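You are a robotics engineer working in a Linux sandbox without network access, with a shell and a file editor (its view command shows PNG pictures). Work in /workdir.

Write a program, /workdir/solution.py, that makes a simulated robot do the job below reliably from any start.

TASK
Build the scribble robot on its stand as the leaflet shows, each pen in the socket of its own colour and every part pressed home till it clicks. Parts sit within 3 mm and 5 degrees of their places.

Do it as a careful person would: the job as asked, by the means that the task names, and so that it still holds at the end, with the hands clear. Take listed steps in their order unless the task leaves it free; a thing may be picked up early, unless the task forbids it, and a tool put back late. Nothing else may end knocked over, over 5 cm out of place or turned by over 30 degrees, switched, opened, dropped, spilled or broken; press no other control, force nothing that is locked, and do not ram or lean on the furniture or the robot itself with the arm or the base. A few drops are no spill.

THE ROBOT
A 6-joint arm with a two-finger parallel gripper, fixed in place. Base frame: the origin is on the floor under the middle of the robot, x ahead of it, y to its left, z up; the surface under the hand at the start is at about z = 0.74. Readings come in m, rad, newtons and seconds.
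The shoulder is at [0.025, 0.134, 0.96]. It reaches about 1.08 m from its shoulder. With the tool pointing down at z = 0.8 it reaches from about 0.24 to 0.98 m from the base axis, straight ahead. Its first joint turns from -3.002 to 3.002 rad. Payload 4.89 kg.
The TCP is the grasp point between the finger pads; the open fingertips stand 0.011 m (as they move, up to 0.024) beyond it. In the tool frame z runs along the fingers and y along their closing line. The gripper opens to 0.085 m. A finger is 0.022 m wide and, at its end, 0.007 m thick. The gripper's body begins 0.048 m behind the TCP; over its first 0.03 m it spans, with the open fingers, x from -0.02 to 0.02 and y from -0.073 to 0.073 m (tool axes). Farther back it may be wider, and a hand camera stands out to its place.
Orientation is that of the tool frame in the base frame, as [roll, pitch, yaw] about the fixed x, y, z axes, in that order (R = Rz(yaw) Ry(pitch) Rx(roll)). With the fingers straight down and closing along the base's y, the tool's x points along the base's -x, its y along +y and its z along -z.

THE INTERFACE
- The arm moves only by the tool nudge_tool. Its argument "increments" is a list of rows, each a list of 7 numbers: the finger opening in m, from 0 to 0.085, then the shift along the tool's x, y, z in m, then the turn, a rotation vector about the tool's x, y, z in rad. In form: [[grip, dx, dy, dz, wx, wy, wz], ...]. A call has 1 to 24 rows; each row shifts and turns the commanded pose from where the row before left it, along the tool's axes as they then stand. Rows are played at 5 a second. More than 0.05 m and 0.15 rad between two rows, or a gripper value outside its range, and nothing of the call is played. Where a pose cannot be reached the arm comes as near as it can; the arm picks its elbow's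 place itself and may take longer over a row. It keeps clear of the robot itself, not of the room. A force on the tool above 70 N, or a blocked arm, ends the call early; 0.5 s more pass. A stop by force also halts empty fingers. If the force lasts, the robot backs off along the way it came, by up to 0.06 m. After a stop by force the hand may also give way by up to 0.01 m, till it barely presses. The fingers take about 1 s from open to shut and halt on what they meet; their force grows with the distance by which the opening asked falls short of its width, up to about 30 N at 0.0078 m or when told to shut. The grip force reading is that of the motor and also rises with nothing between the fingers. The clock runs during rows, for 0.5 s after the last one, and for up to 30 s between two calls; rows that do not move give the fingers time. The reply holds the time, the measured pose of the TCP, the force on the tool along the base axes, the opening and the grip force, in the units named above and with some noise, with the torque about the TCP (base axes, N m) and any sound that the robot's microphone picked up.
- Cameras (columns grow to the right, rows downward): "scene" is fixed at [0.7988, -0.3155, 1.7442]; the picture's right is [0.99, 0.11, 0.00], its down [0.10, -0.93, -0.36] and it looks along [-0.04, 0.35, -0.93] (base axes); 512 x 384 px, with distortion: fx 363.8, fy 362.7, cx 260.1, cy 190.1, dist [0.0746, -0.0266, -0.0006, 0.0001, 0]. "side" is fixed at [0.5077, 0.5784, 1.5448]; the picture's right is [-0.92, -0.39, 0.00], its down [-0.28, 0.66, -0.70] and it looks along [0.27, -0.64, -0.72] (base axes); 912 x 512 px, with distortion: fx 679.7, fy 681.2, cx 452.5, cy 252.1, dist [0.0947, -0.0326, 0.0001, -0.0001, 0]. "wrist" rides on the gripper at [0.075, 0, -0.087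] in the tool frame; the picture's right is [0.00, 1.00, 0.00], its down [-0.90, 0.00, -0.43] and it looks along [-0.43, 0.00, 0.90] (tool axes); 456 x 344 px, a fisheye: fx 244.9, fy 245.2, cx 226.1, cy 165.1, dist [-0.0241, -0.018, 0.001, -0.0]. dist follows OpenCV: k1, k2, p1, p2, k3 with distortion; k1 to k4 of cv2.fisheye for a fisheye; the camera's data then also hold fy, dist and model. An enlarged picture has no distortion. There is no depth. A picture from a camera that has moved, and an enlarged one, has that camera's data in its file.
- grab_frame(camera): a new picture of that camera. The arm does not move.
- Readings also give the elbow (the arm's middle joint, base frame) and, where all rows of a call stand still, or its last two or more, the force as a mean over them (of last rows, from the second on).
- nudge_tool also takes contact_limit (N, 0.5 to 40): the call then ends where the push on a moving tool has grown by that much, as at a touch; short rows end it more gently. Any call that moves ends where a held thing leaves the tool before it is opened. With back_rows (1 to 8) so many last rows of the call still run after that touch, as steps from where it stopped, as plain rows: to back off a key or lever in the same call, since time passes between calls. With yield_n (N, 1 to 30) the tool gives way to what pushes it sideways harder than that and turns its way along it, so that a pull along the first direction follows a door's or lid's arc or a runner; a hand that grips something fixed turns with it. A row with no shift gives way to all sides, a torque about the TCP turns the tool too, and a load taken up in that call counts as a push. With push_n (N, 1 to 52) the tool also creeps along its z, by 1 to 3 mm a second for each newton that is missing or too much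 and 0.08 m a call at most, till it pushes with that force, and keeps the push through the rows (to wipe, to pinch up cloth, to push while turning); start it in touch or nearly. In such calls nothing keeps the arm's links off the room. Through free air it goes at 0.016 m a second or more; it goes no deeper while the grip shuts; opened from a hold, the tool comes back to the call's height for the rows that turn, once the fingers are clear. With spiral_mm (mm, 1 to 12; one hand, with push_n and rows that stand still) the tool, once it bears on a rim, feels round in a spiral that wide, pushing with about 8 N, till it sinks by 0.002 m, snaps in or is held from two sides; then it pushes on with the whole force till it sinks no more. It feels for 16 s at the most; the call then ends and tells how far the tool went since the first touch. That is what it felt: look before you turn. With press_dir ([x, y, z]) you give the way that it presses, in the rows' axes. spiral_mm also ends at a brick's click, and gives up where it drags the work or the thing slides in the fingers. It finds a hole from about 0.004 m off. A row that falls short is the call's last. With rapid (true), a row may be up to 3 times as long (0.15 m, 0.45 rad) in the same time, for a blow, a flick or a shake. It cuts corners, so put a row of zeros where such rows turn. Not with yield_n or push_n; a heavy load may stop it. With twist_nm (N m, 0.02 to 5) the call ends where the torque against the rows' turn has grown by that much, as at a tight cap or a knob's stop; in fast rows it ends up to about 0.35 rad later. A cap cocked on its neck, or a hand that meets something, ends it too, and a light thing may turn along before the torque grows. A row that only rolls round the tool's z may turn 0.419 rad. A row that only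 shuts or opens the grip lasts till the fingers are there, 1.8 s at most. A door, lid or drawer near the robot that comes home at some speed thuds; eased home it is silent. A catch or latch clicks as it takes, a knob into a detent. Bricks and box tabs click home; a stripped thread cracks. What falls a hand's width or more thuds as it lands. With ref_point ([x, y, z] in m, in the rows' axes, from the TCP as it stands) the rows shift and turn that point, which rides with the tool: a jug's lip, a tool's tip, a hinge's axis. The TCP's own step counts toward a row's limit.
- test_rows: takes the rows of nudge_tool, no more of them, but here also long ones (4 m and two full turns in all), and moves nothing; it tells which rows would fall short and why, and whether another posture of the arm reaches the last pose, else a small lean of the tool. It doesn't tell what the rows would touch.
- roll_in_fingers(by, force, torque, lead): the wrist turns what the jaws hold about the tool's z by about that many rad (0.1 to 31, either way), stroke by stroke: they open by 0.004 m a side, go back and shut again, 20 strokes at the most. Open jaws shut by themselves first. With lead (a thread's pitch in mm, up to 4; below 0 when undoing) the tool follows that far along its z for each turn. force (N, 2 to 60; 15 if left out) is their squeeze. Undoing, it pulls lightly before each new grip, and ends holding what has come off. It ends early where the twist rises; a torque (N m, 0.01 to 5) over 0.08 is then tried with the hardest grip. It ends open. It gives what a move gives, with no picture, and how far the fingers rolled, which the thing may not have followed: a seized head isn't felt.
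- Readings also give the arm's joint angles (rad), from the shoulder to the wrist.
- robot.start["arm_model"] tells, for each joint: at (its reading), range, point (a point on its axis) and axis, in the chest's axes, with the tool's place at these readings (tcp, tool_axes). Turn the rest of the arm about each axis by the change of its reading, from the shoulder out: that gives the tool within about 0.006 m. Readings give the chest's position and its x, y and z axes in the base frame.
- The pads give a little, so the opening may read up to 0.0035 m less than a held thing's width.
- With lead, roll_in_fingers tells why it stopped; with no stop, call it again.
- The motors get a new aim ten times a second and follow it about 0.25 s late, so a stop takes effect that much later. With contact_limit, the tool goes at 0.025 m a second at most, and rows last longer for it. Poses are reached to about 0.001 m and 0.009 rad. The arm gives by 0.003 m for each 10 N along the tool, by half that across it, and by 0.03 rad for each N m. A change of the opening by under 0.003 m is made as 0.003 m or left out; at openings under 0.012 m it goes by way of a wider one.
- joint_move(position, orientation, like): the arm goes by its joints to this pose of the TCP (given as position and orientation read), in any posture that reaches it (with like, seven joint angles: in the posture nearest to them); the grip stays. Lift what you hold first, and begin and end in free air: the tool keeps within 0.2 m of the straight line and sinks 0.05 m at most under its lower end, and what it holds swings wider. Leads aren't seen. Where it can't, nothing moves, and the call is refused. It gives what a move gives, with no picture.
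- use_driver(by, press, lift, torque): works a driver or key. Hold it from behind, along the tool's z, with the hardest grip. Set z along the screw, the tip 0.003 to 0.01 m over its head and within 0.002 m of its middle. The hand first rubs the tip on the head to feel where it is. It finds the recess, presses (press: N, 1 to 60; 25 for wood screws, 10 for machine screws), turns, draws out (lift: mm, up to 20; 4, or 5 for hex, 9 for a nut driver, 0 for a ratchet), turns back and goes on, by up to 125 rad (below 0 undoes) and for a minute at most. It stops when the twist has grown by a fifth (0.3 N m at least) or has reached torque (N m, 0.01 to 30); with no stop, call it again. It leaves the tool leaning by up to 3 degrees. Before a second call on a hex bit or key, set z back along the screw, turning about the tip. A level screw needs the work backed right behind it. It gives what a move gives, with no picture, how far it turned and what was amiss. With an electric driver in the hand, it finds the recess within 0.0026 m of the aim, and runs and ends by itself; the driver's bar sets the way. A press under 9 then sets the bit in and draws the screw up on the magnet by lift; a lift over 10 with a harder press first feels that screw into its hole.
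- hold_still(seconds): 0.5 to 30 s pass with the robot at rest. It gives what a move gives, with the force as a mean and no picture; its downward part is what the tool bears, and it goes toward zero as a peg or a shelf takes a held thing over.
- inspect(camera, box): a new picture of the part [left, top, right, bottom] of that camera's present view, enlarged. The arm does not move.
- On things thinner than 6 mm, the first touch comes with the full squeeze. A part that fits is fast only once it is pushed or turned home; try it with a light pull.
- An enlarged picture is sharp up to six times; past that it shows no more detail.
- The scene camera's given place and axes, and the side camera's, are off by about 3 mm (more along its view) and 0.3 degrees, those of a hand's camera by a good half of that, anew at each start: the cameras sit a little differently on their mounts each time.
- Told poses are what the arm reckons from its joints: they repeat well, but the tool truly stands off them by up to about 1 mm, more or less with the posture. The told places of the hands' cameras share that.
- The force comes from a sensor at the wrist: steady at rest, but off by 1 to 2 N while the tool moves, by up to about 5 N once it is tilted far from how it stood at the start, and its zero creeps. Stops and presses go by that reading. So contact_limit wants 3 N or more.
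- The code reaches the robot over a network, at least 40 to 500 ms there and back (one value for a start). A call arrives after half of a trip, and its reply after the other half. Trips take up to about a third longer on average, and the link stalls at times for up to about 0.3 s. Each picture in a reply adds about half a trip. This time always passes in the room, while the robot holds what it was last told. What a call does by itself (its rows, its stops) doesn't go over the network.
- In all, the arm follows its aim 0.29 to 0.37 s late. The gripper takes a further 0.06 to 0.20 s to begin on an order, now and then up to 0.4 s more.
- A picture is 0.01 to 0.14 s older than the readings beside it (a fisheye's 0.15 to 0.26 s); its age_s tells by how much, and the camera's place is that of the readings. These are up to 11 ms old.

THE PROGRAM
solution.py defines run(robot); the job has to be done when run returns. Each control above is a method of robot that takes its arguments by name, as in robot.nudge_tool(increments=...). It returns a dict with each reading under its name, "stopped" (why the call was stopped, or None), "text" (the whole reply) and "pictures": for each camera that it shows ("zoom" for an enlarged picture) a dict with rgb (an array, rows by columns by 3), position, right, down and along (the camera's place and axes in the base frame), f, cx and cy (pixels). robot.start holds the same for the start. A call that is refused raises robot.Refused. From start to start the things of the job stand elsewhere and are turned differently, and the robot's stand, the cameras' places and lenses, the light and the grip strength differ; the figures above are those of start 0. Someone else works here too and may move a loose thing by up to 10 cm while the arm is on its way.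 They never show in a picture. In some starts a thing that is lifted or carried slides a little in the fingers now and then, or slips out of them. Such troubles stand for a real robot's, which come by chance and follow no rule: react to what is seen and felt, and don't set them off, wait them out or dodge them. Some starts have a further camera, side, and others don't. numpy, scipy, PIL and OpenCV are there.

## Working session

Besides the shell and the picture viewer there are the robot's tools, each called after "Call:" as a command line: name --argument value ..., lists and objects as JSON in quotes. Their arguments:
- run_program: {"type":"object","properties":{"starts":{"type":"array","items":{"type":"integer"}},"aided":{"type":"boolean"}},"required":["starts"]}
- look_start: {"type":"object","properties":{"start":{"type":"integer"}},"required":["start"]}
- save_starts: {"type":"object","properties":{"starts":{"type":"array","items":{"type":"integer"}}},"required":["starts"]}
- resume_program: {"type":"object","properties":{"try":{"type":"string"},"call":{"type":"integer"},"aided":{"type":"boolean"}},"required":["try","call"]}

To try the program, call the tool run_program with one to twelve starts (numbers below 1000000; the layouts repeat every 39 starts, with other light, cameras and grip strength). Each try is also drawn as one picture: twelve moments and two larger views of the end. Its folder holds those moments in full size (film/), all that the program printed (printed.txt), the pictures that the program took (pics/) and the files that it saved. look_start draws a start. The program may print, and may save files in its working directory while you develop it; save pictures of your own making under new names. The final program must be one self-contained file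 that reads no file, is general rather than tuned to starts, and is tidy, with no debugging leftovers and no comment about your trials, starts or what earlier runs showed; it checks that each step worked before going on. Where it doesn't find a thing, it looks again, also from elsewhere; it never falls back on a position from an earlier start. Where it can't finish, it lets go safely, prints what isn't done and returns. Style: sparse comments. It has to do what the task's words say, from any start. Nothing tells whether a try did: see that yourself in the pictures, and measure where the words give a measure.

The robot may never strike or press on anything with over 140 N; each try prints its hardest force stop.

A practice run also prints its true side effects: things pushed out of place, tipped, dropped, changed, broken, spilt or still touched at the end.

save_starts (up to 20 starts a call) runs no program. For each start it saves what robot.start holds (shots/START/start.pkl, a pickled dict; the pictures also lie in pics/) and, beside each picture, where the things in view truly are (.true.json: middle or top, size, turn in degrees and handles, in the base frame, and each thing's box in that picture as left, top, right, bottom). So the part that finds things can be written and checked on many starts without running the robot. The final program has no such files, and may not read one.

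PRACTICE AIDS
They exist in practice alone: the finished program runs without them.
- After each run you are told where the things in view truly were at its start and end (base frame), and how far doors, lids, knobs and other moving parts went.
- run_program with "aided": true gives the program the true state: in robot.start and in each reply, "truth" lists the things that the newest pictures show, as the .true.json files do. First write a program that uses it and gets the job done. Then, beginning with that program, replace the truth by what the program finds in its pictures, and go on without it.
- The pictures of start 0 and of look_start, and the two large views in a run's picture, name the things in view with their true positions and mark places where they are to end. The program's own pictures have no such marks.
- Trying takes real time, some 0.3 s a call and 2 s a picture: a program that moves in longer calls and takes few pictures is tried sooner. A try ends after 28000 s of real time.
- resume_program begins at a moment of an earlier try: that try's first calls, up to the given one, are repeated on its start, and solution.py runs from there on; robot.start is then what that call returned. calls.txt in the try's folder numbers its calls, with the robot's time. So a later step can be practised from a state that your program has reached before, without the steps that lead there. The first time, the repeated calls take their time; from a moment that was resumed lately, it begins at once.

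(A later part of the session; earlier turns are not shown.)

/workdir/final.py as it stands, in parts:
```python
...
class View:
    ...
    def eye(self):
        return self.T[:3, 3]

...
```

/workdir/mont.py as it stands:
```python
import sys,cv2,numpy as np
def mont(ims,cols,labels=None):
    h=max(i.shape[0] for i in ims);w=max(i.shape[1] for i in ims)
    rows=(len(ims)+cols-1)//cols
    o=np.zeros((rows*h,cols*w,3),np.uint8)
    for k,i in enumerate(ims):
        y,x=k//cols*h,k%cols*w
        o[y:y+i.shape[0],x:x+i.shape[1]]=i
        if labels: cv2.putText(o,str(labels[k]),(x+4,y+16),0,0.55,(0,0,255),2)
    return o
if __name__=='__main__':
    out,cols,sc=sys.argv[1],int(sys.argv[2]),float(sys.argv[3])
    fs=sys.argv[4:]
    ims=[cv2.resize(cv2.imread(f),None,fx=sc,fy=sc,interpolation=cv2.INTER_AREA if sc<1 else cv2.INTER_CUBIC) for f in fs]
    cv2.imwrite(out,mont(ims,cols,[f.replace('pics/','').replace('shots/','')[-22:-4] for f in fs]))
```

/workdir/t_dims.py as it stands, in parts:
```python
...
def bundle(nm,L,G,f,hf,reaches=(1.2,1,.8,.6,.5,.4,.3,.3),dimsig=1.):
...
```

```bash
cd /workdir && cat m/c_kit.py m/d_arm.py
```

```text
# ---------------------------------------------------------------- the kit

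TABLE, BOARD_THICKNESS, STAND = 740.0, 25.0, 59.0
PEN_SOCKETS = {"purple": (-42, 42), "green": (42, 42), "blue": (42, -42), "red": (-42, -42)}

# The deck's frame lies on its top, with y toward the battery's socket.
DECK = [
    Solid([(-10, disc(75, 96)), (0, disc(75, 96))], paint="wood"),
    block(25.8, 20.8, 0, 13, marks=[rect(23.3, 18.3)]),
    block(32.3, 23.3, 0, 20, at=(0, 50), marks=[rect(29.8, 20.8)]),
    *[cylinder(7, 0, 11, at=(x, 0), paint="black", marks=[disc(4.2)]) for x in (-54, 54)],
    *[cylinder(7, 0, 11, at=(x, -52), paint="black", marks=[disc(3.45)]) for x in (-7, 7)],
    *[cylinder(10.5, 0, 12, at=at, paint=c, marks=[disc(7.5)]) for c, at in PEN_SOCKETS.items()],
]


@dataclass
class Kind:
    solids: list        # in a frame that lies on the board while the part is in its holder
    turns: int          # how many turns about z look alike; 0 if it is round
    width: float        # between the fingers
    tips: float         # height of the fingertips on it
    nose: float         # height of the end that goes in first
    depth: float        # how far that end goes in
    holder: list


MOTOR = Kind([
    Solid([(22, flatted(10, 7.5)), (24.2, flatted(10, 7.5)), (25, flatted(9.2, 6.7))], paint="white"),
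    Solid([(0, flatted(10, 7.5)), (22, flatted(10, 7.5))]),
    cylinder(3, 25, 26.5), cylinder(1, 26.5, 33.5),
], 2, 15, 15.5, 0, 13, [])
WEIGHT = Kind([
    cylinder(6, 10, 22, 0.8, paint="orange"),
    block(10.5, 12, 11.5, 19, at=(9.75, 0), paint="orange"),
    cylinder(6.5, 10, 21, 0.5, at=(18, 0), paint="yellow"),
], 1, 12, 11.5, 10, 6.5, [block(28, 10, 0, 10, at=(9, 0))])
SWITCH = Kind([
    block(26, 16, 11, 23, 0.8, paint="white"), cylinder(5, 23, 27.4, 0.7, paint="red"),
    *[cylinder(1.8, 3, 11, at=(x, 0)) for x in (-7, 7)],
], 2, 16, 13, 3, 8, [cylinder(7, 0, 11, at=(x, 0)) for x in (-7, 7)])
LAMP = Kind([
    cylinder(7, 11, 21, 0.5, paint="yellow"),
    Solid([(21, disc(6.2)), (27, disc(6.2)), (31, disc(5)), (33.8, disc(2.5))], paint="yellow"),
    cylinder(2.5, 2, 11),
], 0, 14, 12.5, 2, 9, [cylinder(8, 0, 10)])
BATTERY = Kind([block(26.5, 17.5, 0, 48, 1.2, paint="teal")], 2, 17.5, 26, 0, 20, [block(36, 27, 0, 8)])


def pen(colour):
    return Kind([
        cylinder(8, 70, 108, 0.75, paint=colour), cylinder(6, 14, 70, paint="white"),
        Solid([(0, disc(1)), (14, disc(6))]),
    ], 0, 16, 82, 0, 70, [cylinder(11.5, 0, 41.4)])


def finger_reach(gap):
    return np.sqrt(57 ** 2 - max(gap / 2 - 5, 0) ** 2) - 32.7


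def fingers(gap):
    tip, solids = finger_reach(gap), []
    for side in (-1, 1):
        solids.append(block(22.6, 7.6, tip - 38, tip + 0.3, at=(0, side * (gap / 2 + 3.5))))
        solids.append(block(28, 40, -60, tip - 12, at=(0, side * (gap / 2 + 24))))
    return solids


# ---------------------------------------------------------------- finding things

def find_deck(view):
    """The deck is a wooden disc on the green board; its sockets tell how it is turned."""
    z, cell = TABLE + BOARD_THICKNESS + STAND, 4
    xs, ys = np.arange(100, 1250, cell), np.arange(-750, 750, cell)
    r = norm(lattice(span(112, cell), span(112, cell)), axis=1).reshape(57, 57)

    def mean(paint, mask):
        return cv2.filter2D(from_above(view, paint, xs, ys, z), -1, mask / mask.sum())

    merit = mean("wood", r < 72) * mean("board", (r > 82) & (r < 112)) ** 2
    i, j = np.unravel_index(merit.argmax(), merit.shape)
    poses = [pose((xs[i], ys[j], z), (0, 0, a)) for a in np.radians(np.arange(0, 360, 6))]
    return match(view, DECK, poses, lattice(span(14, 2), span(14, 2), [0]), 2)


def spots(view, paint, centre, z, count):
    """The places near the deck where a paint shows most, taken to lie at height z."""
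    xs, ys = centre[0] + span(420, 2), centre[1] + span(420, 2)
    share = from_above(view, paint, xs, ys, z)
    share = cv2.GaussianBlur(share, (0, 0), 2.5) - cv2.GaussianBlur(share, (0, 0), 15)
    peak = (share == cv2.dilate(share, np.ones((13, 13)))) & (share > 0.12)
    i, j = np.nonzero(peak)
    return [np.array([xs[i[k]], ys[j[k]], z]) for k in np.argsort(-share[i, j])[:count]]


# ---------------------------------------------------------------- the arm

class Trouble(Exception):
    """A step did not work and has to be taken up again."""


def tool_pose(reading):
    T = np.eye(4)
    T[:3, :3] = Rotation.from_euler("xyz", reading["orientation"]).as_matrix()
    return placed(T, np.array(reading["position"]) * 1000)


class Kinematics:
    def __init__(self, start):
        model, chest = start["arm_model"], np.array(start["chest axes"])
        self.used = norm(model["axis"], axis=1) > 0.5
        self.zero = np.array(model["at"])[self.used]
        self.limits = np.array(model["range"])[self.used].T
        self.points = (np.array(model["point"])[self.used] @ chest + start["chest position"]) * 1000
        self.axes = np.array(model["axis"])[self.used] @ chest
        self.tool = tool_pose(start)

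    def forward(self, q):
        T, points, axes = np.eye(4), [], []
        for point, axis, angle in zip(self.points, self.axes, q - self.zero):
            points.append(apply(T, point))
            axes.append(T[:3, :3] @ axis)
            T = T @ pose(point, axis * angle) @ shift(*-point)
        return T @ self.tool, np.array(points), np.array(axes)

    def solve(self, goal):
        """Joint angles for a pose in the arm's first posture; None if it is out of reach."""
        q = self.zero.copy()
        for _ in range(50):
            T, points, axes = self.forward(q)
            miss = np.r_[goal[:3, 3] - T[:3, 3], 300 * rotvec(goal @ inv(T))]
            if norm(miss) < 0.3:
                q[5] = (q[5] + np.pi) % (2 * np.pi) - np.pi
                inside = (q > self.limits[0] + 0.06).all() and (q < self.limits[1] - 0.06).all()
                return q if inside and q[2] > 0.3 and abs(np.sin(q[4])) > 0.3 else None
            J = np.c_[np.cross(axes, T[:3, 3] - points), 300 * axes].T
            step = J.T @ np.linalg.solve(J @ J.T + 100 * np.eye(6), miss)
            q += step * min(1, 0.4 / np.abs(step).max())
            q[2] = max(q[2], 0.05)
        return None


class Arm:
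    """Keeps track of the commanded pose (aim) as well as the measured one (T)."""

    def __init__(self, robot):
        self.robot = robot
        self.kinematics = Kinematics(robot.start)
        self.clicks, self.opening, self.balance = 0, 85.0, 1.0
        self.take(robot.start)
        self.aim = self.T
        self.lens = robot.grab_frame(camera="wrist")["pictures"]["wrist"]
        self.told_mount = self.mount = inv(self.T) @ camera_pose(self.lens)

    def take(self, reading):
        self.T = tool_pose(reading)
        self.gap = reading["finger_gap"] * 1000
        self.force = np.array(reading["contact_force"])
        self.joints = np.array(reading["joint angles"])[self.kinematics.used]
        self.clicks += any("heard" in line and ("snap" in line or "click" in line)
                           for line in reading["text"].splitlines())
        return not reading["stopped"]

    def nudge(self, steps, **options):
        rows = [[self.opening / 1000, *(S[:3, 3] / 1000).tolist(), *rotvec(S).tolist()] for S in steps]
        return self.take(self.robot.nudge_tool(increments=rows, **options))

    def move(self, *goals, speed=35.0, rest=0, **options):
        """Goes through the poses in straight lines; False if something stopped it."""
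        path = [self.aim]
        for goal in goals:
            start = path[-1]
            rows = max(norm(goal[:3, 3] - start[:3, 3]) / speed, norm(rotvec(inv(start) @ goal)) / 0.13)
            rows = int(rows) + 1
            path += [between(start, goal, (i + 1) / rows) for i in range(rows)]
        path += path[-1:] * rest
        for i in range(0, len(path) - 1, 24):
            leg = path[i:i + 25]
            arrived = self.nudge([inv(A) @ B for A, B in zip(leg, leg[1:])], **options)
            self.aim = leg[-1]
            if not arrived:
                line = [between(A, B, s) for A, B in zip(leg, leg[1:]) for s in np.linspace(0, 1, 40)]
                self.aim = min(line, key=lambda L: norm(L[:3, 3] - self.T[:3, 3]))
                return False
        if not options and norm(self.force) < 4:
            if norm(self.aim[:3, 3] - self.T[:3, 3]) > 1.5:
                self.aim = placed(self.aim, self.T[:3, 3])
            if norm(rotvec(inv(self.aim) @ self.T)) > 0.015:
                self.aim = placed(self.T, self.aim[:3, 3])
        return True

    def jaws(self, opening):
        self.opening = opening
        self.nudge([np.eye(4)] * 2)

    def hand(self):
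        return fingers(self.gap), self.T

    def look(self, around=None, radius=0.0):
        """A picture of the wrist camera: the whole view, or an enlarged one round some points."""
        if around is None:
            reply = self.robot.grab_frame(camera="wrist")
        else:
            whole, around = View(self.lens, self.T @ self.mount), np.reshape(around, (-1, 3))
            q, margin = whole.project(around), radius * whole.pixels_per_mm(around.mean(0))
            middle = (q.min(0) + q.max(0)) / 2
            half = np.clip(np.ptp(q, axis=0).max() / 2 + margin, 38, 125)
            middle = np.clip(middle, half, whole.size - half)
            reply = self.robot.inspect(camera="wrist", box=[int(v) for v in (*middle - half, *middle + half)])
        picture = reply["pictures"]["wrist" if around is None else "zoom"]
        self.T = placed(camera_pose(picture) @ inv(self.told_mount), self.T[:3, 3])
        return View(picture, self.T @ self.mount, self.balance)
```

```bash
cd /workdir && cat m/e_build.py m/z_dev.py
```

```text
# ---------------------------------------------------------------- the job

@dataclass
class Part:
    name: str
    kind: Kind
    seat: np.ndarray            # its place in the deck's frame
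    T: np.ndarray = None        # where it was last seen
    fitted: bool = False


def leaflet_steps():
    return [
        Part("motor", MOTOR, shift()),
        Part("weight", WEIGHT, shift(z=17)),
        Part("switch", SWITCH, shift(y=-52)),
        Part("first lamp", LAMP, shift(x=54)),
        Part("second lamp", LAMP, shift(x=-54)),
        Part("battery", BATTERY, shift(y=50)),
        *[Part(f"{c} pen", pen(c), shift(*at, -58)) for c, at in PEN_SOCKETS.items()],
    ]


def corners(solids):
    return np.vstack([s.corners for s in solids])


def surface(solids):
    return np.vstack([corners(solids)] + [s.skin[0] for s in solids])


def upright(T):
    return pose(T[:3, 3], (0, 0, heading(T)))


def hand_boxes(gap):
    """Boxes round the hand in the tool's frame, each as its low and high corner."""
    tip, y = finger_reach(gap), gap / 2
    finger = np.array([[(-11, y, tip - 38), (11, y + 7, tip)],
                       [(-14, y + 2, tip - 50), (14, y + 22, tip - 14)],
                       [(-20, y + 2, -50), (20, y + 40, tip - 42)]])
    body = [[(-20, -73, -80), (20, 73, -48)], [(-45, -73, -200), (45, 73, -78)],
            [(40, -25, -125), (100, 25, -70)]]
    return np.sort(np.vstack([finger, finger * (1, -1, 1), body]), axis=1)


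class Builder:
    def __init__(self, robot):
        self.robot, self.arm = robot, Arm(robot)
        self.parts = leaflet_steps()
        self.deck = self.board = None
        self.holders = []           # points in the board's frame
        self.held = self.grip = None    # the part in the hand, and its pose in the tool's frame

    # ---- keeping clear

    def obstacles(self, without=None):
        clouds = [apply(self.deck, surface(DECK)), *[apply(self.board, h) for h in self.holders]]
        for part in self.parts:
            if part is not without and part is not self.held and part.T is not None:
                clouds.append(apply(self.deck @ part.seat if part.fitted else part.T, surface(part.kind.solids)))
        return np.vstack(clouds)

    def clearance(self, T, boxes, cloud):
        P = apply(inv(T), cloud)
        P = P[norm(P, axis=1) < 240][:, None]
        outside = np.maximum(boxes[:, 0] - P, P - boxes[:, 1]).max(2)
        z = T[2, :3]
        lowest = T[2, 3] + np.minimum(boxes[:, 0] * z, boxes[:, 1] * z).sum(1).min()
        return min(outside.min(initial=99), lowest - self.board[2, 3])

    def travel(self, goal):
        """Goes up, across and down to a pose, no higher than it takes to keep clear."""
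        arm, kinematics = self.arm, self.arm.kinematics
        joints = kinematics.solve(goal)
        if joints is None:
            raise Trouble("a pose is out of reach")
        start = arm.aim
        middle = between(start, goal, 0.5)
        if abs(joints[5] - arm.joints[5]) > 2:
            middle = placed(kinematics.forward((joints + arm.joints) / 2)[0], middle[:3, 3])
        boxes = hand_boxes(max(arm.opening, arm.gap))
        if self.held:
            P = apply(self.grip, corners(self.held.kind.solids))
            boxes = np.vstack([boxes, [[P.min(0), P.max(0)]]])
        cloud = self.obstacles()
        for rise in range(0, 250, 8):
            floor = min(start[2, 3], goal[2, 3]) + rise
            A, M, B = [shift(z=max(0, floor - T[2, 3])) @ T for T in (start, middle, goal)]
            steps = np.linspace(0, 1, int(norm(A[:3, 3] - B[:3, 3]) / 30 + 3 * norm(rotvec(inv(A) @ B))) + 2)
            line = (between(P, Q, s) for P, Q in ((A, M), (M, B)) for s in steps)
            if all(self.clearance(T, boxes, cloud) > 12 for T in line):
                break
        way = [A] * bool(A[2, 3] > start[2, 3] + 1) * 2 + [M, B] + [B, goal] * bool(B[2, 3] > goal[2, 3] + 1)
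        if not arm.move(*way, rest=2):
            raise Trouble("the arm was stopped on its way")

    # ---- looking

    def fitted_bodies(self):
        return [(p.kind.solids, self.deck @ p.seat) for p in self.parts if p.fitted]

    def hand_bodies(self):
        return [self.arm.hand()] + ([(self.held.kind.solids, self.arm.T @ self.grip)] if self.held else [])

    def measure_deck(self, around=None, radius=88.0, reach=6.0):
        """Fits the deck anew in a close picture; False if it is not about where it was."""
        view = self.arm.look(self.deck[:3, 3] if around is None else around, radius)
        hidden = self.hand_bodies() + self.fitted_bodies()
        poses = [self.deck @ turn(z=a) for a in span(reach / 80, 0.02)]
        step = reach / 6
        T, score = match(view, DECK, poses, lattice(span(reach, step), span(reach, step), [0]), step, hidden)
        T, share = fit(view, DECK, T, (3, 3, 3, 0.01, 0.01, 0.03), blockers=hidden, reach=1.5 * step)
        if share > 0.6:
            self.deck = T
        return share > 0.6

    def vantage(self, x, y, yaw):
        """Looks down on a place, across a line at the given yaw and from the robot's side."""
        yaw = yaw + np.pi / 2 * (1 if np.sin(yaw) * x - np.cos(yaw) * y > 0 else -1)
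        T = pointing_down((x, y, TABLE + 315), yaw) @ shift(x=25)
        while self.arm.kinematics.solve(T) is None and norm(T[:2, 3]) > 400:
            T = placed(T, T[:3, 3] * (0.97, 0.97, 1))
        if self.board is None:
            self.arm.move(T, rest=2)
        else:
            self.travel(T)
        return self.arm.look()

    def locate_deck(self):
        """Finds the deck from afar, and ends above it."""
        def guesses():
            if self.deck is not None:
                yield *self.deck[:2, 3], heading(self.board)
            else:
                T, score = max((find_deck(View(p)) for p in self.robot.start["pictures"].values()),
                               key=lambda found: found[1])
                if score > 0.3:
                    yield *T[:2, 3], heading(T)
            for x, y in ((720, 0), (450, 0), (650, 350), (650, -350)):
                yield x, y, np.pi / 2

        for x, y, yaw in guesses():
            T, score = find_deck(self.vantage(x, y, yaw))
            if score > 0.3 and norm(T[:2, 3] - (x, y)) + 100 * abs(np.sin(heading(T) - yaw)) > 35:
                T, score = find_deck(self.vantage(*T[:2, 3], heading(T)))
            if score > 0.35:
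                before, self.deck = self.deck, T
                if self.measure_deck(reach=9) or self.measure_deck(reach=18):
                    self.board = upright(self.deck) @ shift(0, -10, -STAND)
                    return
                self.deck = before
        raise Trouble("the deck was not found")

    def calibrate(self):
        """Works out the camera's true place on the hand, and its colour cast, from views of the deck."""
        arm = self.arm
        seen = [(arm.T, inv(arm.T @ arm.mount) @ self.deck)]
        for yaw, tilt, height in ((heading(arm.T), 0, 110), (heading(self.deck), 0.45, 165),
                                  (heading(self.deck), 0, 110)):
            T = pointing_down(self.deck[:3, 3] + height * UP, yaw, tilt) @ shift(x=-5)
            if arm.kinematics.solve(T) is not None:
                self.travel(T)
                if self.measure_deck(reach=9):
                    seen.append((arm.T, inv(arm.T @ arm.mount) @ self.deck))
        if len(seen) < 3:
            raise Trouble("the deck was not seen from enough sides")
        marks = np.c_[disc(40, 4), np.zeros(4)]

        def misses(x):
            mount, deck = arm.mount @ pose(x[:3], x[3:6]), self.deck @ pose(x[6:9], x[9:])
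            off = [(apply(tool @ mount @ view, marks) - apply(deck, marks)) / (0.15, 0.15, 0.3)
                   for tool, view in seen]
            return np.r_[np.ravel(off), x[:3] / 2.5, x[3:6] / 0.005]

        x = least_squares(misses, np.zeros(12), x_scale="jac").x
        arm.mount, self.deck = arm.mount @ pose(x[:3], x[3:6]), self.deck @ pose(x[6:9], x[9:])
        self.board = upright(self.deck) @ shift(0, -10, -STAND)
        view = arm.look(self.deck[:3, 3], 88)
        wood = np.median(sample(view.rgb, view.project(apply(self.deck, lattice(span(45, 3), span(45, 3), [0])))), 0)
        arm.balance = np.array([1.175, 1, 0.78]) * wood[1] / wood

    def overview(self):
        self.locate_deck()
        return [self.arm.look(apply(self.board, (x, 0, 30)), 190) for x in (-160, 160)]

    def standing(self, kind, views):
        """Places on the board where a part of this kind seems to stand, the likeliest first."""
        key, found = kind.solids[0], []
        middle = key.corners.mean(0)
        yaws = np.radians(np.arange(-90, 360 / kind.turns - 90, 15)) if kind.turns else [0]
        for view in views:
            for spot in spots(view, key.paint, self.deck[:3, 3], self.board[2, 3] + middle[2], 12):
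                x, y, _ = apply(inv(self.board), spot)
                if abs(x) < 300 and abs(y) < 145 and norm(spot[:2] - self.deck[:2, 3]) > 85:
                    poses = [self.board @ pose((x, y, 0), (0, 0, a)) for a in yaws]
                    found.append(match(view, kind.solids, poses, lattice(span(9, 1), span(9, 1), [0]), 1))
        return sorted(found, key=lambda f: -f[1])

    def survey(self, views):
        loose = [p for p in self.parts if not p.fitted and p is not self.held]
        for part in loose:
            part.T = None
        for part in loose:
            taken = [p.T[:3, 3] for p in loose if p.T is not None]
            for T, score in self.standing(part.kind, views):
                if score > 0.45 and all(norm(T[:3, 3] - t) > 14 for t in taken):
                    part.T = T
                    break

    # ---- taking a part

    def plan(self, part):
        """A grasp (the tool's pose in the part's frame) and a seat that are in reach and clear."""
        kind, solve = part.kind, self.arm.kinematics.solve
        cloud, boxes = self.obstacles(without=part), hand_boxes(kind.width + 14)
        options = lattice([0, np.pi] if kind.turns else np.radians(np.arange(-150, 181, 30)), span(0.7, 0.07))
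        for spin, tilt in sorted(options, key=lambda o: abs(o[0]) / 3 + abs(o[1])):
            grasp = (pointing_down((0, 0, kind.tips + 8 * abs(np.sin(tilt))), spin, tilt)
                     @ shift(z=-finger_reach(kind.width)))
            pick, put = part.T @ grasp, self.deck @ part.seat @ grasp
            ends = pick, put, pick @ shift(z=-45), shift(z=60) @ pick, shift(z=kind.depth + 40) @ put
            if all(solve(T) is not None for T in ends) and all(
                    self.clearance(T, boxes, cloud) > 0.3 for T in ends[:3]):
                return grasp
        raise Trouble("no grasp is in reach")

    def measure_part(self, part, reach=6.0):
        kind, T = part.kind, part.T
        view = self.arm.look(apply(T, corners(kind.solids[:2])), reach + 3)
        hidden = [self.arm.hand(), (kind.holder, T)]
        poses = [T @ turn(z=a) for a in (span(0.3, 0.06) if kind.turns else [0])]
        T, score = match(view, kind.solids, poses, lattice(span(reach, 0.6), span(reach, 0.6), [0]), 0.6, hidden)
        hidden[1] = kind.holder, T
        T, share = fit(view, kind.solids, T, (2, 2, 0.05, 0.01, 0.01, 0.1 if kind.turns else 1e-4), blockers=hidden)
        if score < 0.45 or share < 0.45:
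            raise Trouble("it is not where it was seen")
        part.T = T

    def measure_grip(self):
        """Finds how the part now sits in the fingers."""
        arm, kind = self.arm, self.held.kind
        if abs(arm.gap - kind.width) > 2:
            raise Trouble("it is not in the fingers")
        view = arm.look(apply(arm.T @ self.grip, corners(kind.solids)), 7)
        pads = arm.T @ shift(z=14)
        poses = [pads @ turn(y=a) @ inv(pads) @ arm.T @ self.grip for a in span(0.3, 0.03)]
        offsets = lattice(span(5, 0.6), [0], np.arange(-3, 12, 0.6)) @ arm.T[:3, :3].T
        T, score = match(view, kind.solids, poses, offsets, 0.6, [arm.hand()])
        T, share = fit(view, kind.solids, T, (2, 1, 2, 0.02, 0.05, 0.02), pads, [arm.hand()])
        self.grip = inv(arm.T) @ T

    def fetch(self, part):
        arm, kind = self.arm, part.kind
        grasp = self.plan(part)
        arm.opening = kind.width + 30
        self.travel(part.T @ grasp @ shift(z=-45))
        self.measure_part(part)
        part.T = upright(part.T) if False else part.T
        arm.opening = kind.width + 14
        arm.move(part.T @ grasp @ shift(z=-28))
        if not arm.move(part.T @ grasp, contact_limit=5):
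            raise Trouble("the fingers met something")
        arm.jaws(0)
        self.held, self.grip = part, inv(arm.T) @ part.T
        self.measure_grip()
        arm.move(shift(z=kind.depth + 3) @ arm.aim, speed=10)

    # ---- putting it in

    def align(self, height):
        """Brings the held part's nose to this height over the mouth of its socket."""
        arm, part = self.arm, self.held
        goal = self.deck @ shift(z=part.kind.depth + height) @ part.seat
        return goal @ inv(self.grip)

    def insert(self, part):
        arm, kind = self.arm, part.kind
        socket = apply(self.deck @ part.seat, (0, 0, kind.nose + kind.depth))
        self.travel(self.align(25))
        self.measure_deck(socket, 55)
        self.measure_grip()
        arm.move(self.align(3), rest=2)
        self.measure_deck(socket, 55, 2)
        self.measure_grip()
        arm.move(self.align(2) @ inv(arm.T) @ arm.aim, rest=1)
        clicks = arm.clicks
        arm.move(shift(z=-kind.depth - 4) @ arm.aim, contact_limit=5)
        for force in (18, 26, 34):
            if arm.clicks == clicks:
                arm.move(shift(z=-30) @ arm.aim, speed=3, contact_limit=force)
        self.measure_grip()
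        self.measure_deck(socket, 55, 2)
        arm.jaws(kind.width + 12)
        self.held, part.fitted = None, True
        arm.move(arm.aim @ shift(z=-45))

    def build(self):
        self.locate_deck()
        self.calibrate()
        self.survey(self.overview())
        self.holders = [apply(inv(self.board) @ p.T, surface(p.kind.holder))
                        for p in self.parts if p.kind.holder and p.T is not None]
        for part in self.parts:
            self.fetch(part)
            self.insert(part)


def run(robot):
    Builder(robot).build()


# ===== development only =====
import pickle, time, traceback
np.set_printoptions(precision=2, suppress=True, linewidth=220)
LOG, OUT, CTX = [], [], {}
def say(*a):
    OUT.append(' '.join(map(str, a)))
def rel(T):
    return '%s %s' % (np.round(T[:3, 3], 2), np.round(np.degrees(rotvec(T)), 1))
_take, _look, _fit, _match, _nudge, _run = Arm.take, Arm.look, fit, match, Arm.nudge, run
def take(self, r):
    CTX['r'] = r
    return _take(self, r)
def look(self, around=None, radius=0.0):
    v = _look(self, around, radius)
    import sys
    b = CTX.get('b')
    LOG.append(dict(tag=sys._getframe(1).f_code.co_name, pic=v.picture, T=v.T, tool=self.T, gap=self.gap, balance=self.balance, deck=b and b.deck,
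                    held=b and b.held and b.held.name, grip=b and b.grip, fits=[], truth=CTX['r'].get('truth'), t=CTX['r']['time_s']))
    return v
def fit(view, solids, T, *a, **k):
    B, share = _fit(view, solids, T, *a, **k)
    b = CTX['b'];name = 'deck' if solids is DECK else next(p.name for p in b.parts if p.kind.solids is solids)
    LOG[-1]['fits'].append((name, T, B, share))
    tag = LOG[-1]['tag']
    if tag == 'measure_grip':
        G = inv(b.arm.T) @ B
        say('  #%d grip  sc %.2f sh %.2f  y %.2f  d %s | vs seat %s' % (len(LOG) - 1, CTX['score'], share, G[1, 3], rel(inv(b.grip) @ G), rel(inv(b.deck @ b.held.seat) @ B)))
    elif name == 'deck':
        say('  #%d deck  sc %.2f sh %.2f  d %s' % (len(LOG) - 1, CTX['score'], share, rel(inv(b.deck) @ B)))
    else:
        say('  #%d %s sc %.2f sh %.2f  d %s  on board %s' % (len(LOG) - 1, name, CTX['score'], share, rel(inv(T) @ B), rel(inv(b.board) @ B)))
    return B, share
def match(*a, **k):
    T, s = _match(*a, **k);CTX['score'] = s
    return T, s
def nudge(self, steps, **o):
    ok = _nudge(self, steps, **o);r = CTX['r'];b = CTX.get('b');CTX['calls'] = CTX.get('calls', 0) + 1
    heard = [l for l in r['text'].splitlines() if 'heard' in l]
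    if o or heard or not ok:
        where = rel(inv(b.deck @ b.held.seat) @ self.T @ b.grip) if b and b.held else ''
        say('    t%.0f' % r['time_s'], o, where, 'F', r['contact_force'], 'gap %.1f' % self.gap, heard, (r['stopped'] or '')[:60])
    return ok
Arm.take, Arm.look, Arm.nudge = take, look, nudge
def traced(name):
    f = getattr(Builder, name)
    def g(self, *a, **k):
        say('==', name, *[x.name for x in a if isinstance(x, Part)], 't%.0f' % CTX['r']['time_s'])
        try:
            return f(self, *a, **k)
        except Trouble as e:
            say('!! TROUBLE in', name, e);raise
        finally:
            if name == 'survey':
                for p in self.parts:
                    if not p.fitted: say('   ', p.name, None if p.T is None else rel(inv(self.board) @ p.T))
            if name == 'calibrate': say('    mount', rel(inv(self.arm.told_mount) @ self.arm.mount), 'deck', rel(self.deck), self.arm.balance)
    setattr(Builder, name, g)
for _n in ('locate_deck', 'calibrate', 'survey', 'fetch', 'insert'):
    traced(_n)
_init = Builder.__init__
def init(self, robot):
    CTX.pop('b', None);_init(self, robot);CTX['b'] = self
Builder.__init__ = init
def run(robot):
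    try:
        _run(robot)
    except Exception:
        say(traceback.format_exc());print(traceback.format_exc()[-700:])
    finally:
        open('trace.txt', 'w').write('\n'.join(OUT) + '\n')
        pickle.dump(LOG, open('log.pkl', 'wb'))
        print([l for l in OUT if l.startswith('!!')])
```

```bash
cd /workdir && cat t_lib.py t_dims.py ov.py m/x_shapes.py; ls runs | tail -30; ls runs/015_start4 runs/015_start4/pics | head -80
```

```text
import pickle,sys,glob,time
for f in ('a_geom','b_fit'): exec(open(f'm/{f}.py').read())
from mont import mont
np.set_printoptions(precision=2,suppress=True,linewidth=200)
def overlay(view,bodies,k=2,blockers=()):
    im=cv2.resize(view.picture['rgb'][...,::-1],None,fx=k,fy=k,interpolation=cv2.INTER_CUBIC)
    for i,(solids,T) in enumerate(bodies):
        P,D=visible_edges(solids,T,view.eye,6/k/view.pixels_per_mm(T[:3,3]),list(blockers)+[b for j,b in enumerate(bodies) if j!=i])
        for q in (view.project(apply(T,P))+.5)*k-.5:
            if np.abs(q).max()<5000: cv2.circle(im,tuple(np.round(q*16).astype(int).tolist()),10,[(255,0,255),(255,255,0),(0,255,255)][i%3],-1,cv2.LINE_AA,4)
    return im
M0=None
def wview(l,mount):
    A=camera_pose(l['pic']);A[:3,3]=l['p']*1000
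    return View(l['pic'],A@mount)
CAM=pose(w=(0,0,0));CAM[:3,:3]=np.array([[0,1,0],[-.9026,0,-.4305],[-.4305,0,.9026]]).T
NOM=shift(*(CAM[:3,:3].T@[75,0,-87]))
exec(open('t_lib.py').read());exec(open('m/c_kit.py').read())
def cone(r0,z0,r1,z1,**k): return Solid([(z0,disc(r0)),(z1,disc(r1))],**k)
M={
'motor':(dict(r=10,h=7.5,band=3,top=25,c=.8,br=3,bt=26.5,st=34,sr=1,hx=6.2,hr=1.1),lambda g:[Solid([(g['band'],flatted(g['r'],g['h'])),(g['top']-g['c'],flatted(g['r'],g['h'])),(g['top'],flatted(g['r']-g['c'],g['h']-g['c']))],marks=[disc(g['hr'],12)+(s*g['hx'],0) for s in(1,-1)]),Solid([(0,flatted(g['r'],g['h'])),(g['band'],flatted(g['r'],g['h']))]),cylinder(g['br'],g['top'],g['bt']),cylinder(g['sr'],g['bt'],g['st'])],[]),
'weight':(dict(r=6,t=22,c=.8,x=18,R=6.5,T=21,C=.5,b0=4.6,b1=16,w=12,bt=19,z0=10,z1=10.5,z2=11.5),lambda g:[cylinder(g['r'],g['z0'],g['t'],g['c']),cylinder(g['R'],g['z1'],g['T'],g['C'],at=(g['x'],0)),block(g['b1']-g['b0'],g['w'],g['z2'],g['bt'],at=((g['b0']+g['b1'])/2,0))],[]),
'switch':(dict(a=26,b=16,z0=11,t=23,c=.8,r=5,T=27.4,C=.7),lambda g:[block(g['a'],g['b'],g['z0'],g['t'],g['c']),cylinder(g['r'],g['t'],g['T'],g['C'])],[]),
'battery':(dict(a=26.5,b=17.5,z0=3,t=48,c=1.2,A=36,B=27,H=12,w=4),lambda g:[block(g['a'],g['b'],g['z0'],g['t'],g['c'])],lambda g:[block(g['A'],g['B'],0,g['H'])]),
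'lamp':(dict(R=7,z0=11,z1=21,c=.5,r=6.2,z2=27,r3=5,z3=31,r4=2.7,t=33.8,pr=3,p0=2,HR=8,H=11),lambda g:[cylinder(g['R'],g['z0'],g['z1'],g['c']),Solid([(g['z1'],disc(g['r'])),(g['z2'],disc(g['r'])),(g['z3'],disc(g['r3'])),(g['t'],disc(g['r4']))]),cylinder(g['pr'],g['p0'],g['z0'])],lambda g:[cylinder(g['HR'],0,g['H'])]),
'pen':(dict(R=8,z0=70,t=108,c=.75,r=6,b1=32,b0=22,k=17,kr=2,kz=5,nz=.3,HR=11.5,H=41.4,hr=6.9),lambda g:[cylinder(g['R'],g['z0'],g['t'],g['c']),cylinder(g['r'],g['b1'],g['z0']),cylinder(g['r'],g['b0'],g['b1']),Solid([(g['kz'],disc(g['kr'])),(g['k'],disc(g['r'])),(g['b0'],disc(g['r']))]),cone(.6,g['nz'],g['kr']*.8,g['kz'])],lambda g:[cylinder(g['HR'],0,g['H'],marks=[disc(g['hr'])])]),
'fingers':(dict(w=22,tip=24,len=37.5,th=7,y=0),None,None)}
def edges_of(solids,T,eye,gap,blockers):
    out=[]
    for k,s in enumerate(solids):
        e=apply(inv(T),eye)
        f1=((e-s.a)*s.left).sum(1)>0;f2=((e-s.a)*s.right).sum(1)>0
        i=np.flatnonzero((f1!=f2)|(s.sharp&f1));L=norm(s.b-s.a,axis=1)[i];ends=np.cumsum(L);u=np.arange(gap/2,L.sum(),gap);j=np.searchsorted(ends,u)
        t=(u-ends[j]+L[j])/L[j];i=i[j];W=apply(T,s.a[i]+t[:,None]*(s.b-s.a)[i])
        ok=unhidden(W,eye,[(solids,T)],s)&unhidden(W,eye,blockers);out.append((i[ok],t[ok]))
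    return out
def pts(solids,vis):
    return np.vstack([s.a[i]+t[:,None]*(s.b-s.a)[i] for s,(i,t) in zip(solids,vis)]),np.vstack([(s.b-s.a)[i]/norm((s.b-s.a)[i],axis=1,keepdims=True) for s,(i,t) in zip(solids,vis)])
def thin(gap):
    tip=finger_reach(gap);return [block(22,7,tip-38,tip-3,at=(0,s*(gap/2+3.8))) for s in(1,-1)]
def bundle(nm,L,G,f,hf,reaches=(1.2,1,.8,.6,.5,.4,.3,.3),dimsig=1.):
    keys=list(G);d=np.array([G[k] for k in keys],float);d0=d.copy();X=np.zeros((len(L),6));V=[View(l['pic'],l['T']) for l in L]
    sig=[np.array([.7,.7,.25,.01,.01,.01]) if not l['tag'].endswith(('_up','_in')) else np.array([1,1,.4,.02,.02,.02]) for l in L]
    def sol(d,l):
        g=dict(zip(keys,d))
        if nm=='fingers': return [block(g['w'],g['th'],g['tip']-24.3+finger_reach(l['gap'])-g['len'],g['tip']-24.3+finger_reach(l['gap']),at=(0,s*(l['gap']/2+g['y']+g['th']/2))) for s in(1,-1)]
        return f(g)+(hf(g) if hf and not l['tag'].endswith('_up') else [])
    for reach in reaches:
        N=len(d)+6*len(L);H=np.zeros((N,N));b=np.zeros(N);H[:len(d),:len(d)]+=np.eye(len(d))/dimsig**2;b[:len(d)]+=(d-d0)/dimsig**2;st=[]
        for k,(l,v) in enumerate(zip(L,V)):
            body=lambda x:l['part']@shift(z=15)@pose(x[:3],x[3:])@shift(z=-15)
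            S=sol(d,l);T=body(X[k]);z=v.pixels_per_mm(apply(T,(0,0,15)));vis=edges_of(S,T,v.eye,4/z,[] if nm=='fingers' else [(thin(l['gap']),l['tool'])])
            P,D=pts(S,vis);q,n=v.across(apply(T,P),D@T[:3,:3].T);px=max(2,reach*z);q,w=v.nearest_edges(q,n,px)
            res=lambda d,x:((v.project(apply(body(x),pts(sol(d,l),vis)[0]))-q)*n).sum(1)
            r=res(d,X[k]);J=np.stack([(res(d+e*1e-3,X[k])-r)*1e3 for e in np.eye(len(d))]+[(res(d,X[k]+e*1e-5)-r)*1e5 for e in np.eye(6)],1)
            st.append(np.mean((w>.3)&(abs(r)<1.2)));w=w/(1+(r/(.5*px))**2)**2
            ix=np.r_[np.arange(len(d)),len(d)+6*k+np.arange(6)];H[np.ix_(ix,ix)]+=J.T@(J*w[:,None]);b[ix]+=J.T@(w*r)
            s=sig[k]/3;H[ix[-6:],ix[-6:]]+=1/s**2;b[ix[-6:]]+=X[k]/s**2
        s=-np.linalg.solve(H,b);d=d+s[:len(d)];X=X+s[len(d):].reshape(-1,6)
    print(nm,{k:round(x,2) for k,x in zip(keys,d.tolist())},np.round(st,1),'\n mean off',X.mean(0),'sd',X.std(0))
    return [overlay(v,[(sol(d,l),l['part']@shift(z=15)@pose(x[:3],x[3:])@shift(z=-15))],.7,[] if nm=='fingers' else [(thin(l['gap']),l['tool'])]) for v,l,x in zip(V,L,X)],X
if __name__=='__main__':
    LL=sum([pickle.load(open(f'runs/015_start{n}/log.pkl','rb')) for n in(4,10)],[]);ims=[]
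    for nm in sys.argv[1:]:
        G,f,hf=M[nm];L=[l for l in LL if l['tag'].split('_')[0]==nm]
        im,X=bundle(nm,L,G,f,hf,(2,1.5,1.5,1.2,1.2,1,1,.8,.8,.6,.6,.5,.4,.3,.3,.3));ims+=[im[i] for i in (1,3,len(im)//2-1,-1)] 
    cv2.imwrite('v/a.png',mont(ims,6))
exec(open('t_lib.py').read());exec(open('m/c_kit.py').read())
KINDS={'deck':DECK,'motor':MOTOR.solids,'weight':WEIGHT.solids,'switch':SWITCH.solids,'first lamp':LAMP.solids,'second lamp':LAMP.solids,'battery':BATTERY.solids,**{c+' pen':pen(c).solids for c in PEN_SOCKETS}}
if __name__=='__main__':
    L=pickle.load(open(f'runs/{sys.argv[1]}/log.pkl','rb'));cols=int(sys.argv[2]);k=float(sys.argv[3]);idx=list(map(int,sys.argv[4:]))
    ims=[]
    for i in idx:
        l=L[i];v=View(l['pic'],l['T'])
        b=[(KINDS[n],B) for n,T,B,s in l['fits'][-1:]]
        ims.append(overlay(v,b+[(fingers(l['gap']),l['tool'])],k))
    cv2.imwrite('v/a.png',mont(ims,cols,idx))
def _run(robot):
    b=Builder(robot);arm=b.arm
    b.locate_deck();b.calibrate()
    Y=heading(b.deck);R=[]
    for nm,kind,uv,mid,rad in [('motor',MOTOR,(160,-80),15,24),('weight',WEIGHT,(230.5,-80),15,26),('switch',SWITCH,(240,15),15,22),('battery',BATTERY,(165,10),24,32),('lamp',LAMP,(-165,-60),17,22),('pen',pen('blue'),(-245,-85),75,45)]:
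        T=b.board@shift(*uv,0);c=apply(T,(9 if nm=='weight' else 0,0,mid))
        for yaw,tilt in [(Y,.43),(Y,0),(Y,-.35),(Y-np.pi/2,-.5),(Y-np.pi/2,0),(Y-np.pi/4,-.3)]:
            if nm=='lamp' and yaw==Y and tilt<0: continue
            g=pointing_down(c,yaw,tilt)@shift(10,0,-62 if nm!='pen' else -80)
            if arm.kinematics.solve(g) is None: continue
            arm.move(placed(arm.aim,[*arm.aim[:2,3],930]),placed(g,[*g[:2,3],930]),g,rest=2)
            arm.look(c,rad);LOG[-1].update(tag=nm,part=T)
        tilt=-.5;yaw=Y-np.pi/2 if nm in('lamp','pen') else Y
        g=pointing_down(apply(T,(0,0,kind.tips+5)),yaw,tilt)@shift(z=-24)
        if arm.kinematics.solve(g) is None: continue
        arm.opening=kind.width+14
        h=g@shift(z=-40);arm.move(placed(arm.aim,[*arm.aim[:2,3],930]),placed(h,[*h[:2,3],930]),h);arm.move(g,contact_limit=5);arm.jaws(0)
        arm.look(c,rad);LOG[-1].update(tag=nm+'_in',part=T);G=inv(arm.T)@T
        up=50 if nm=='pen' else 30
        arm.move(shift(z=up)@g,speed=10,rest=2);arm.look(apply(arm.T@G,(0,0,50 if nm=='pen' else mid)),60 if nm=='pen' else rad);LOG[-1].update(tag=nm+'_up',part=arm.T@G)
        if nm=='pen': arm.look(apply(arm.T@G,(0,0,20)),28);LOG[-1].update(tag=nm+'_up',part=arm.T@G)
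        arm.move(g,contact_limit=5);arm.jaws(85);arm.move(h)
    arm.move(placed(arm.aim,[*arm.aim[:2,3],950]),pointing_down((*b.deck[:2,3],1000),Y))
    for gap in (85,45,28,14):
        arm.jaws(gap);arm.look(apply(arm.T,(0,0,0)),60);LOG[-1].update(tag='fingers')
    for yaw in (Y-np.pi/2,Y+.3):
        arm.move(pointing_down((*b.deck[:2,3],950),yaw,-.6),rest=2)
        v=View(robot.start['pictures']['side']);q=v.project(apply(arm.T,(0,0,-90)))
        p=robot.inspect(camera='side',box=[int(max(0,x)) for x in (*q-150,*q+150)])['pictures']['zoom']
        LOG.append(dict(tag='hand',pic=p,T=camera_pose(p),tool=arm.T,gap=arm.gap,fits=[]))
005_start24
006_start24
007_start24
008_start24
009_start28
010_start0
010_start2
010_start3
010_start4
010_start5
010_start6
011_start0
012_start10
012_start11
012_start12
012_start13
012_start14
012_start15
012_start16
012_start17
012_start31
012_start7
012_start8
012_start9
013_start0
013_start28
014_start0
014_start28
015_start10
015_start4
runs/015_start4:
calls.txt
film
film.png
log.pkl
pics
printed.txt
solution.py
trace.txt

runs/015_start4/pics:
000_scene.json
000_scene.png
000_side.json
000_side.png
000_wrist.json
000_wrist.png
001_wrist.json
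001_wrist.png
004_wrist.json
004_wrist.png
005_zoom.json
005_zoom.png
007_zoom.json
007_zoom.png
010_zoom.json
010_zoom.png
012_zoom.json
012_zoom.png
013_zoom.json
013_zoom.png
016_zoom.json
016_zoom.png
018_zoom.json
018_zoom.png
021_zoom.json
021_zoom.png
023_zoom.json
023_zoom.png
026_zoom.json
026_zoom.png
029_zoom.json
029_zoom.png
034_zoom.json
034_zoom.png
036_zoom.json
036_zoom.png
043_zoom.json
043_zoom.png
045_zoom.json
045_zoom.png
048_zoom.json
048_zoom.png
050_zoom.json
050_zoom.png
053_zoom.json
053_zoom.png
056_zoom.json
056_zoom.png
061_zoom.json
061_zoom.png
063_zoom.json
063_zoom.png
070_zoom.json
070_zoom.png
072_zoom.json
072_zoom.png
075_zoom.json
075_zoom.png
077_zoom.json
077_zoom.png
080_zoom.json
080_zoom.png
082_zoom.json
082_zoom.png
085_zoom.json
085_zoom.png
087_zoom.json
087_zoom.png
090_zoom.json
```

View /workdir/start0/pics/000_side.png

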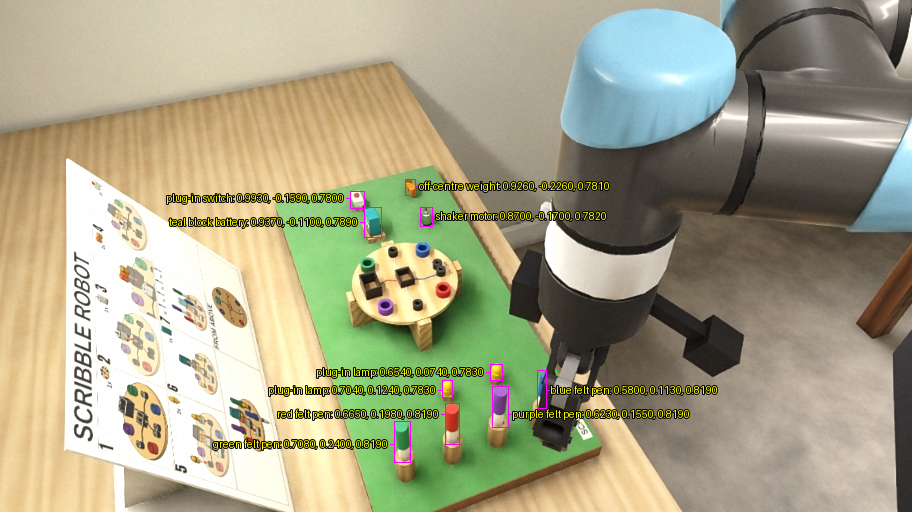

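```bash
cd /workdir && python3 - <<'E'
s=open('t_dims.py').read()
s=s.replace("H[:len(d),:len(d)]+=np.eye(len(d))/dimsig**2;b[:len(d)]+=(d-d0)/dimsig**2","ds=np.array([.003 if k in FIX else dimsig for k in keys]);H[:len(d),:len(d)]+=np.diag(1/ds**2);b[:len(d)]+=(d-d0)/ds**2")
s=s.replace("def bundle(","FIX={'c','C'}\ndef bundle(")
open('t_dims.py','w').write(s)
E
python3 - <<'E'
exec(open('/workdir/t_lib.py').read())
LL=pickle.load(open('runs/015_start4/log.pkl','rb'))
print([(i,l['tag'],l['pic']['rgb'].shape) for i,l in enumerate(LL)])
E
```

```text
[(0, 'vantage', (344, 456, 3)), (1, 'measure_deck', (456, 456, 3)), (2, 'measure_deck', (456, 456, 3)), (3, 'measure_deck', (456, 456, 3)), (4, 'measure_deck', (456, 456, 3)), (5, 'calibrate', (456, 456, 3)), (6, 'motor', (456, 456, 3)), (7, 'motor', (456, 456, 3)), (8, 'motor', (456, 456, 3)), (9, 'motor', (456, 456, 3)), (10, 'motor', (456, 456, 3)), (11, 'motor', (456, 456, 3)), (12, 'motor_in', (456, 456, 3)), (13, 'motor_up', (456, 456, 3)), (14, 'weight', (456, 456, 3)), (15, 'weight', (456, 456, 3)), (16, 'weight', (456, 456, 3)), (17, 'weight', (456, 456, 3)), (18, 'weight', (456, 456, 3)), (19, 'weight', (456, 456, 3)), (20, 'weight_in', (456, 456, 3)), (21, 'weight_up', (456, 456, 3)), (22, 'switch', (456, 456, 3)), (23, 'switch', (456, 456, 3)), (24, 'switch', (456, 456, 3)), (25, 'switch', (456, 456, 3)), (26, 'switch', (456, 456, 3)), (27, 'battery', (456, 456, 3)), (28, 'battery', (456, 456, 3)), (29, 'battery', (456, 456, 3)), (30, 'battery', (456, 456, 3)), (31, 'battery', (456, 456, 3)), (32, 'battery', (456, 456, 3)), (33, 'battery_in', (456, 456, 3)), (34, 'battery_up', (456, 456, 3)), (35, 'lamp', (456, 456, 3)), (36, 'lamp', (456, 456, 3)), (37, 'lamp', (456, 456, 3)), (38, 'lamp', (456, 456, 3)), (39,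 'lamp', (456, 456, 3)), (40, 'lamp_in', (456, 456, 3)), (41, 'lamp_up', (456, 456, 3)), (42, 'pen', (456, 456, 3)), (43, 'pen', (456, 456, 3)), (44, 'pen', (456, 456, 3)), (45, 'pen', (456, 456, 3)), (46, 'pen', (456, 456, 3)), (47, 'pen', (456, 456, 3)), (48, 'pen_in', (456, 456, 3)), (49, 'pen_up', (456, 456, 3)), (50, 'pen_up', (456, 456, 3)), (51, 'fingers', (456, 456, 3)), (52, 'fingers', (456, 456, 3)), (53, 'fingers', (456, 456, 3)), (54, 'fingers', (456, 456, 3)), (55, 'hand', (514, 912, 3)), (56, 'hand', (514, 912, 3))]
```

```bash
cd /workdir && python3 - <<'E'
exec(open('/workdir/t_lib.py').read())
LL=pickle.load(open('runs/015_start4/log.pkl','rb'))
idx=[12,13,20,21,33,34,40,41,48,49,50,25]
cv2.imwrite('v/a.png',mont([LL[i]['pic']['rgb'][...,::-1].copy() for i in idx],4,idx))
E
```

```text
(no output)
```

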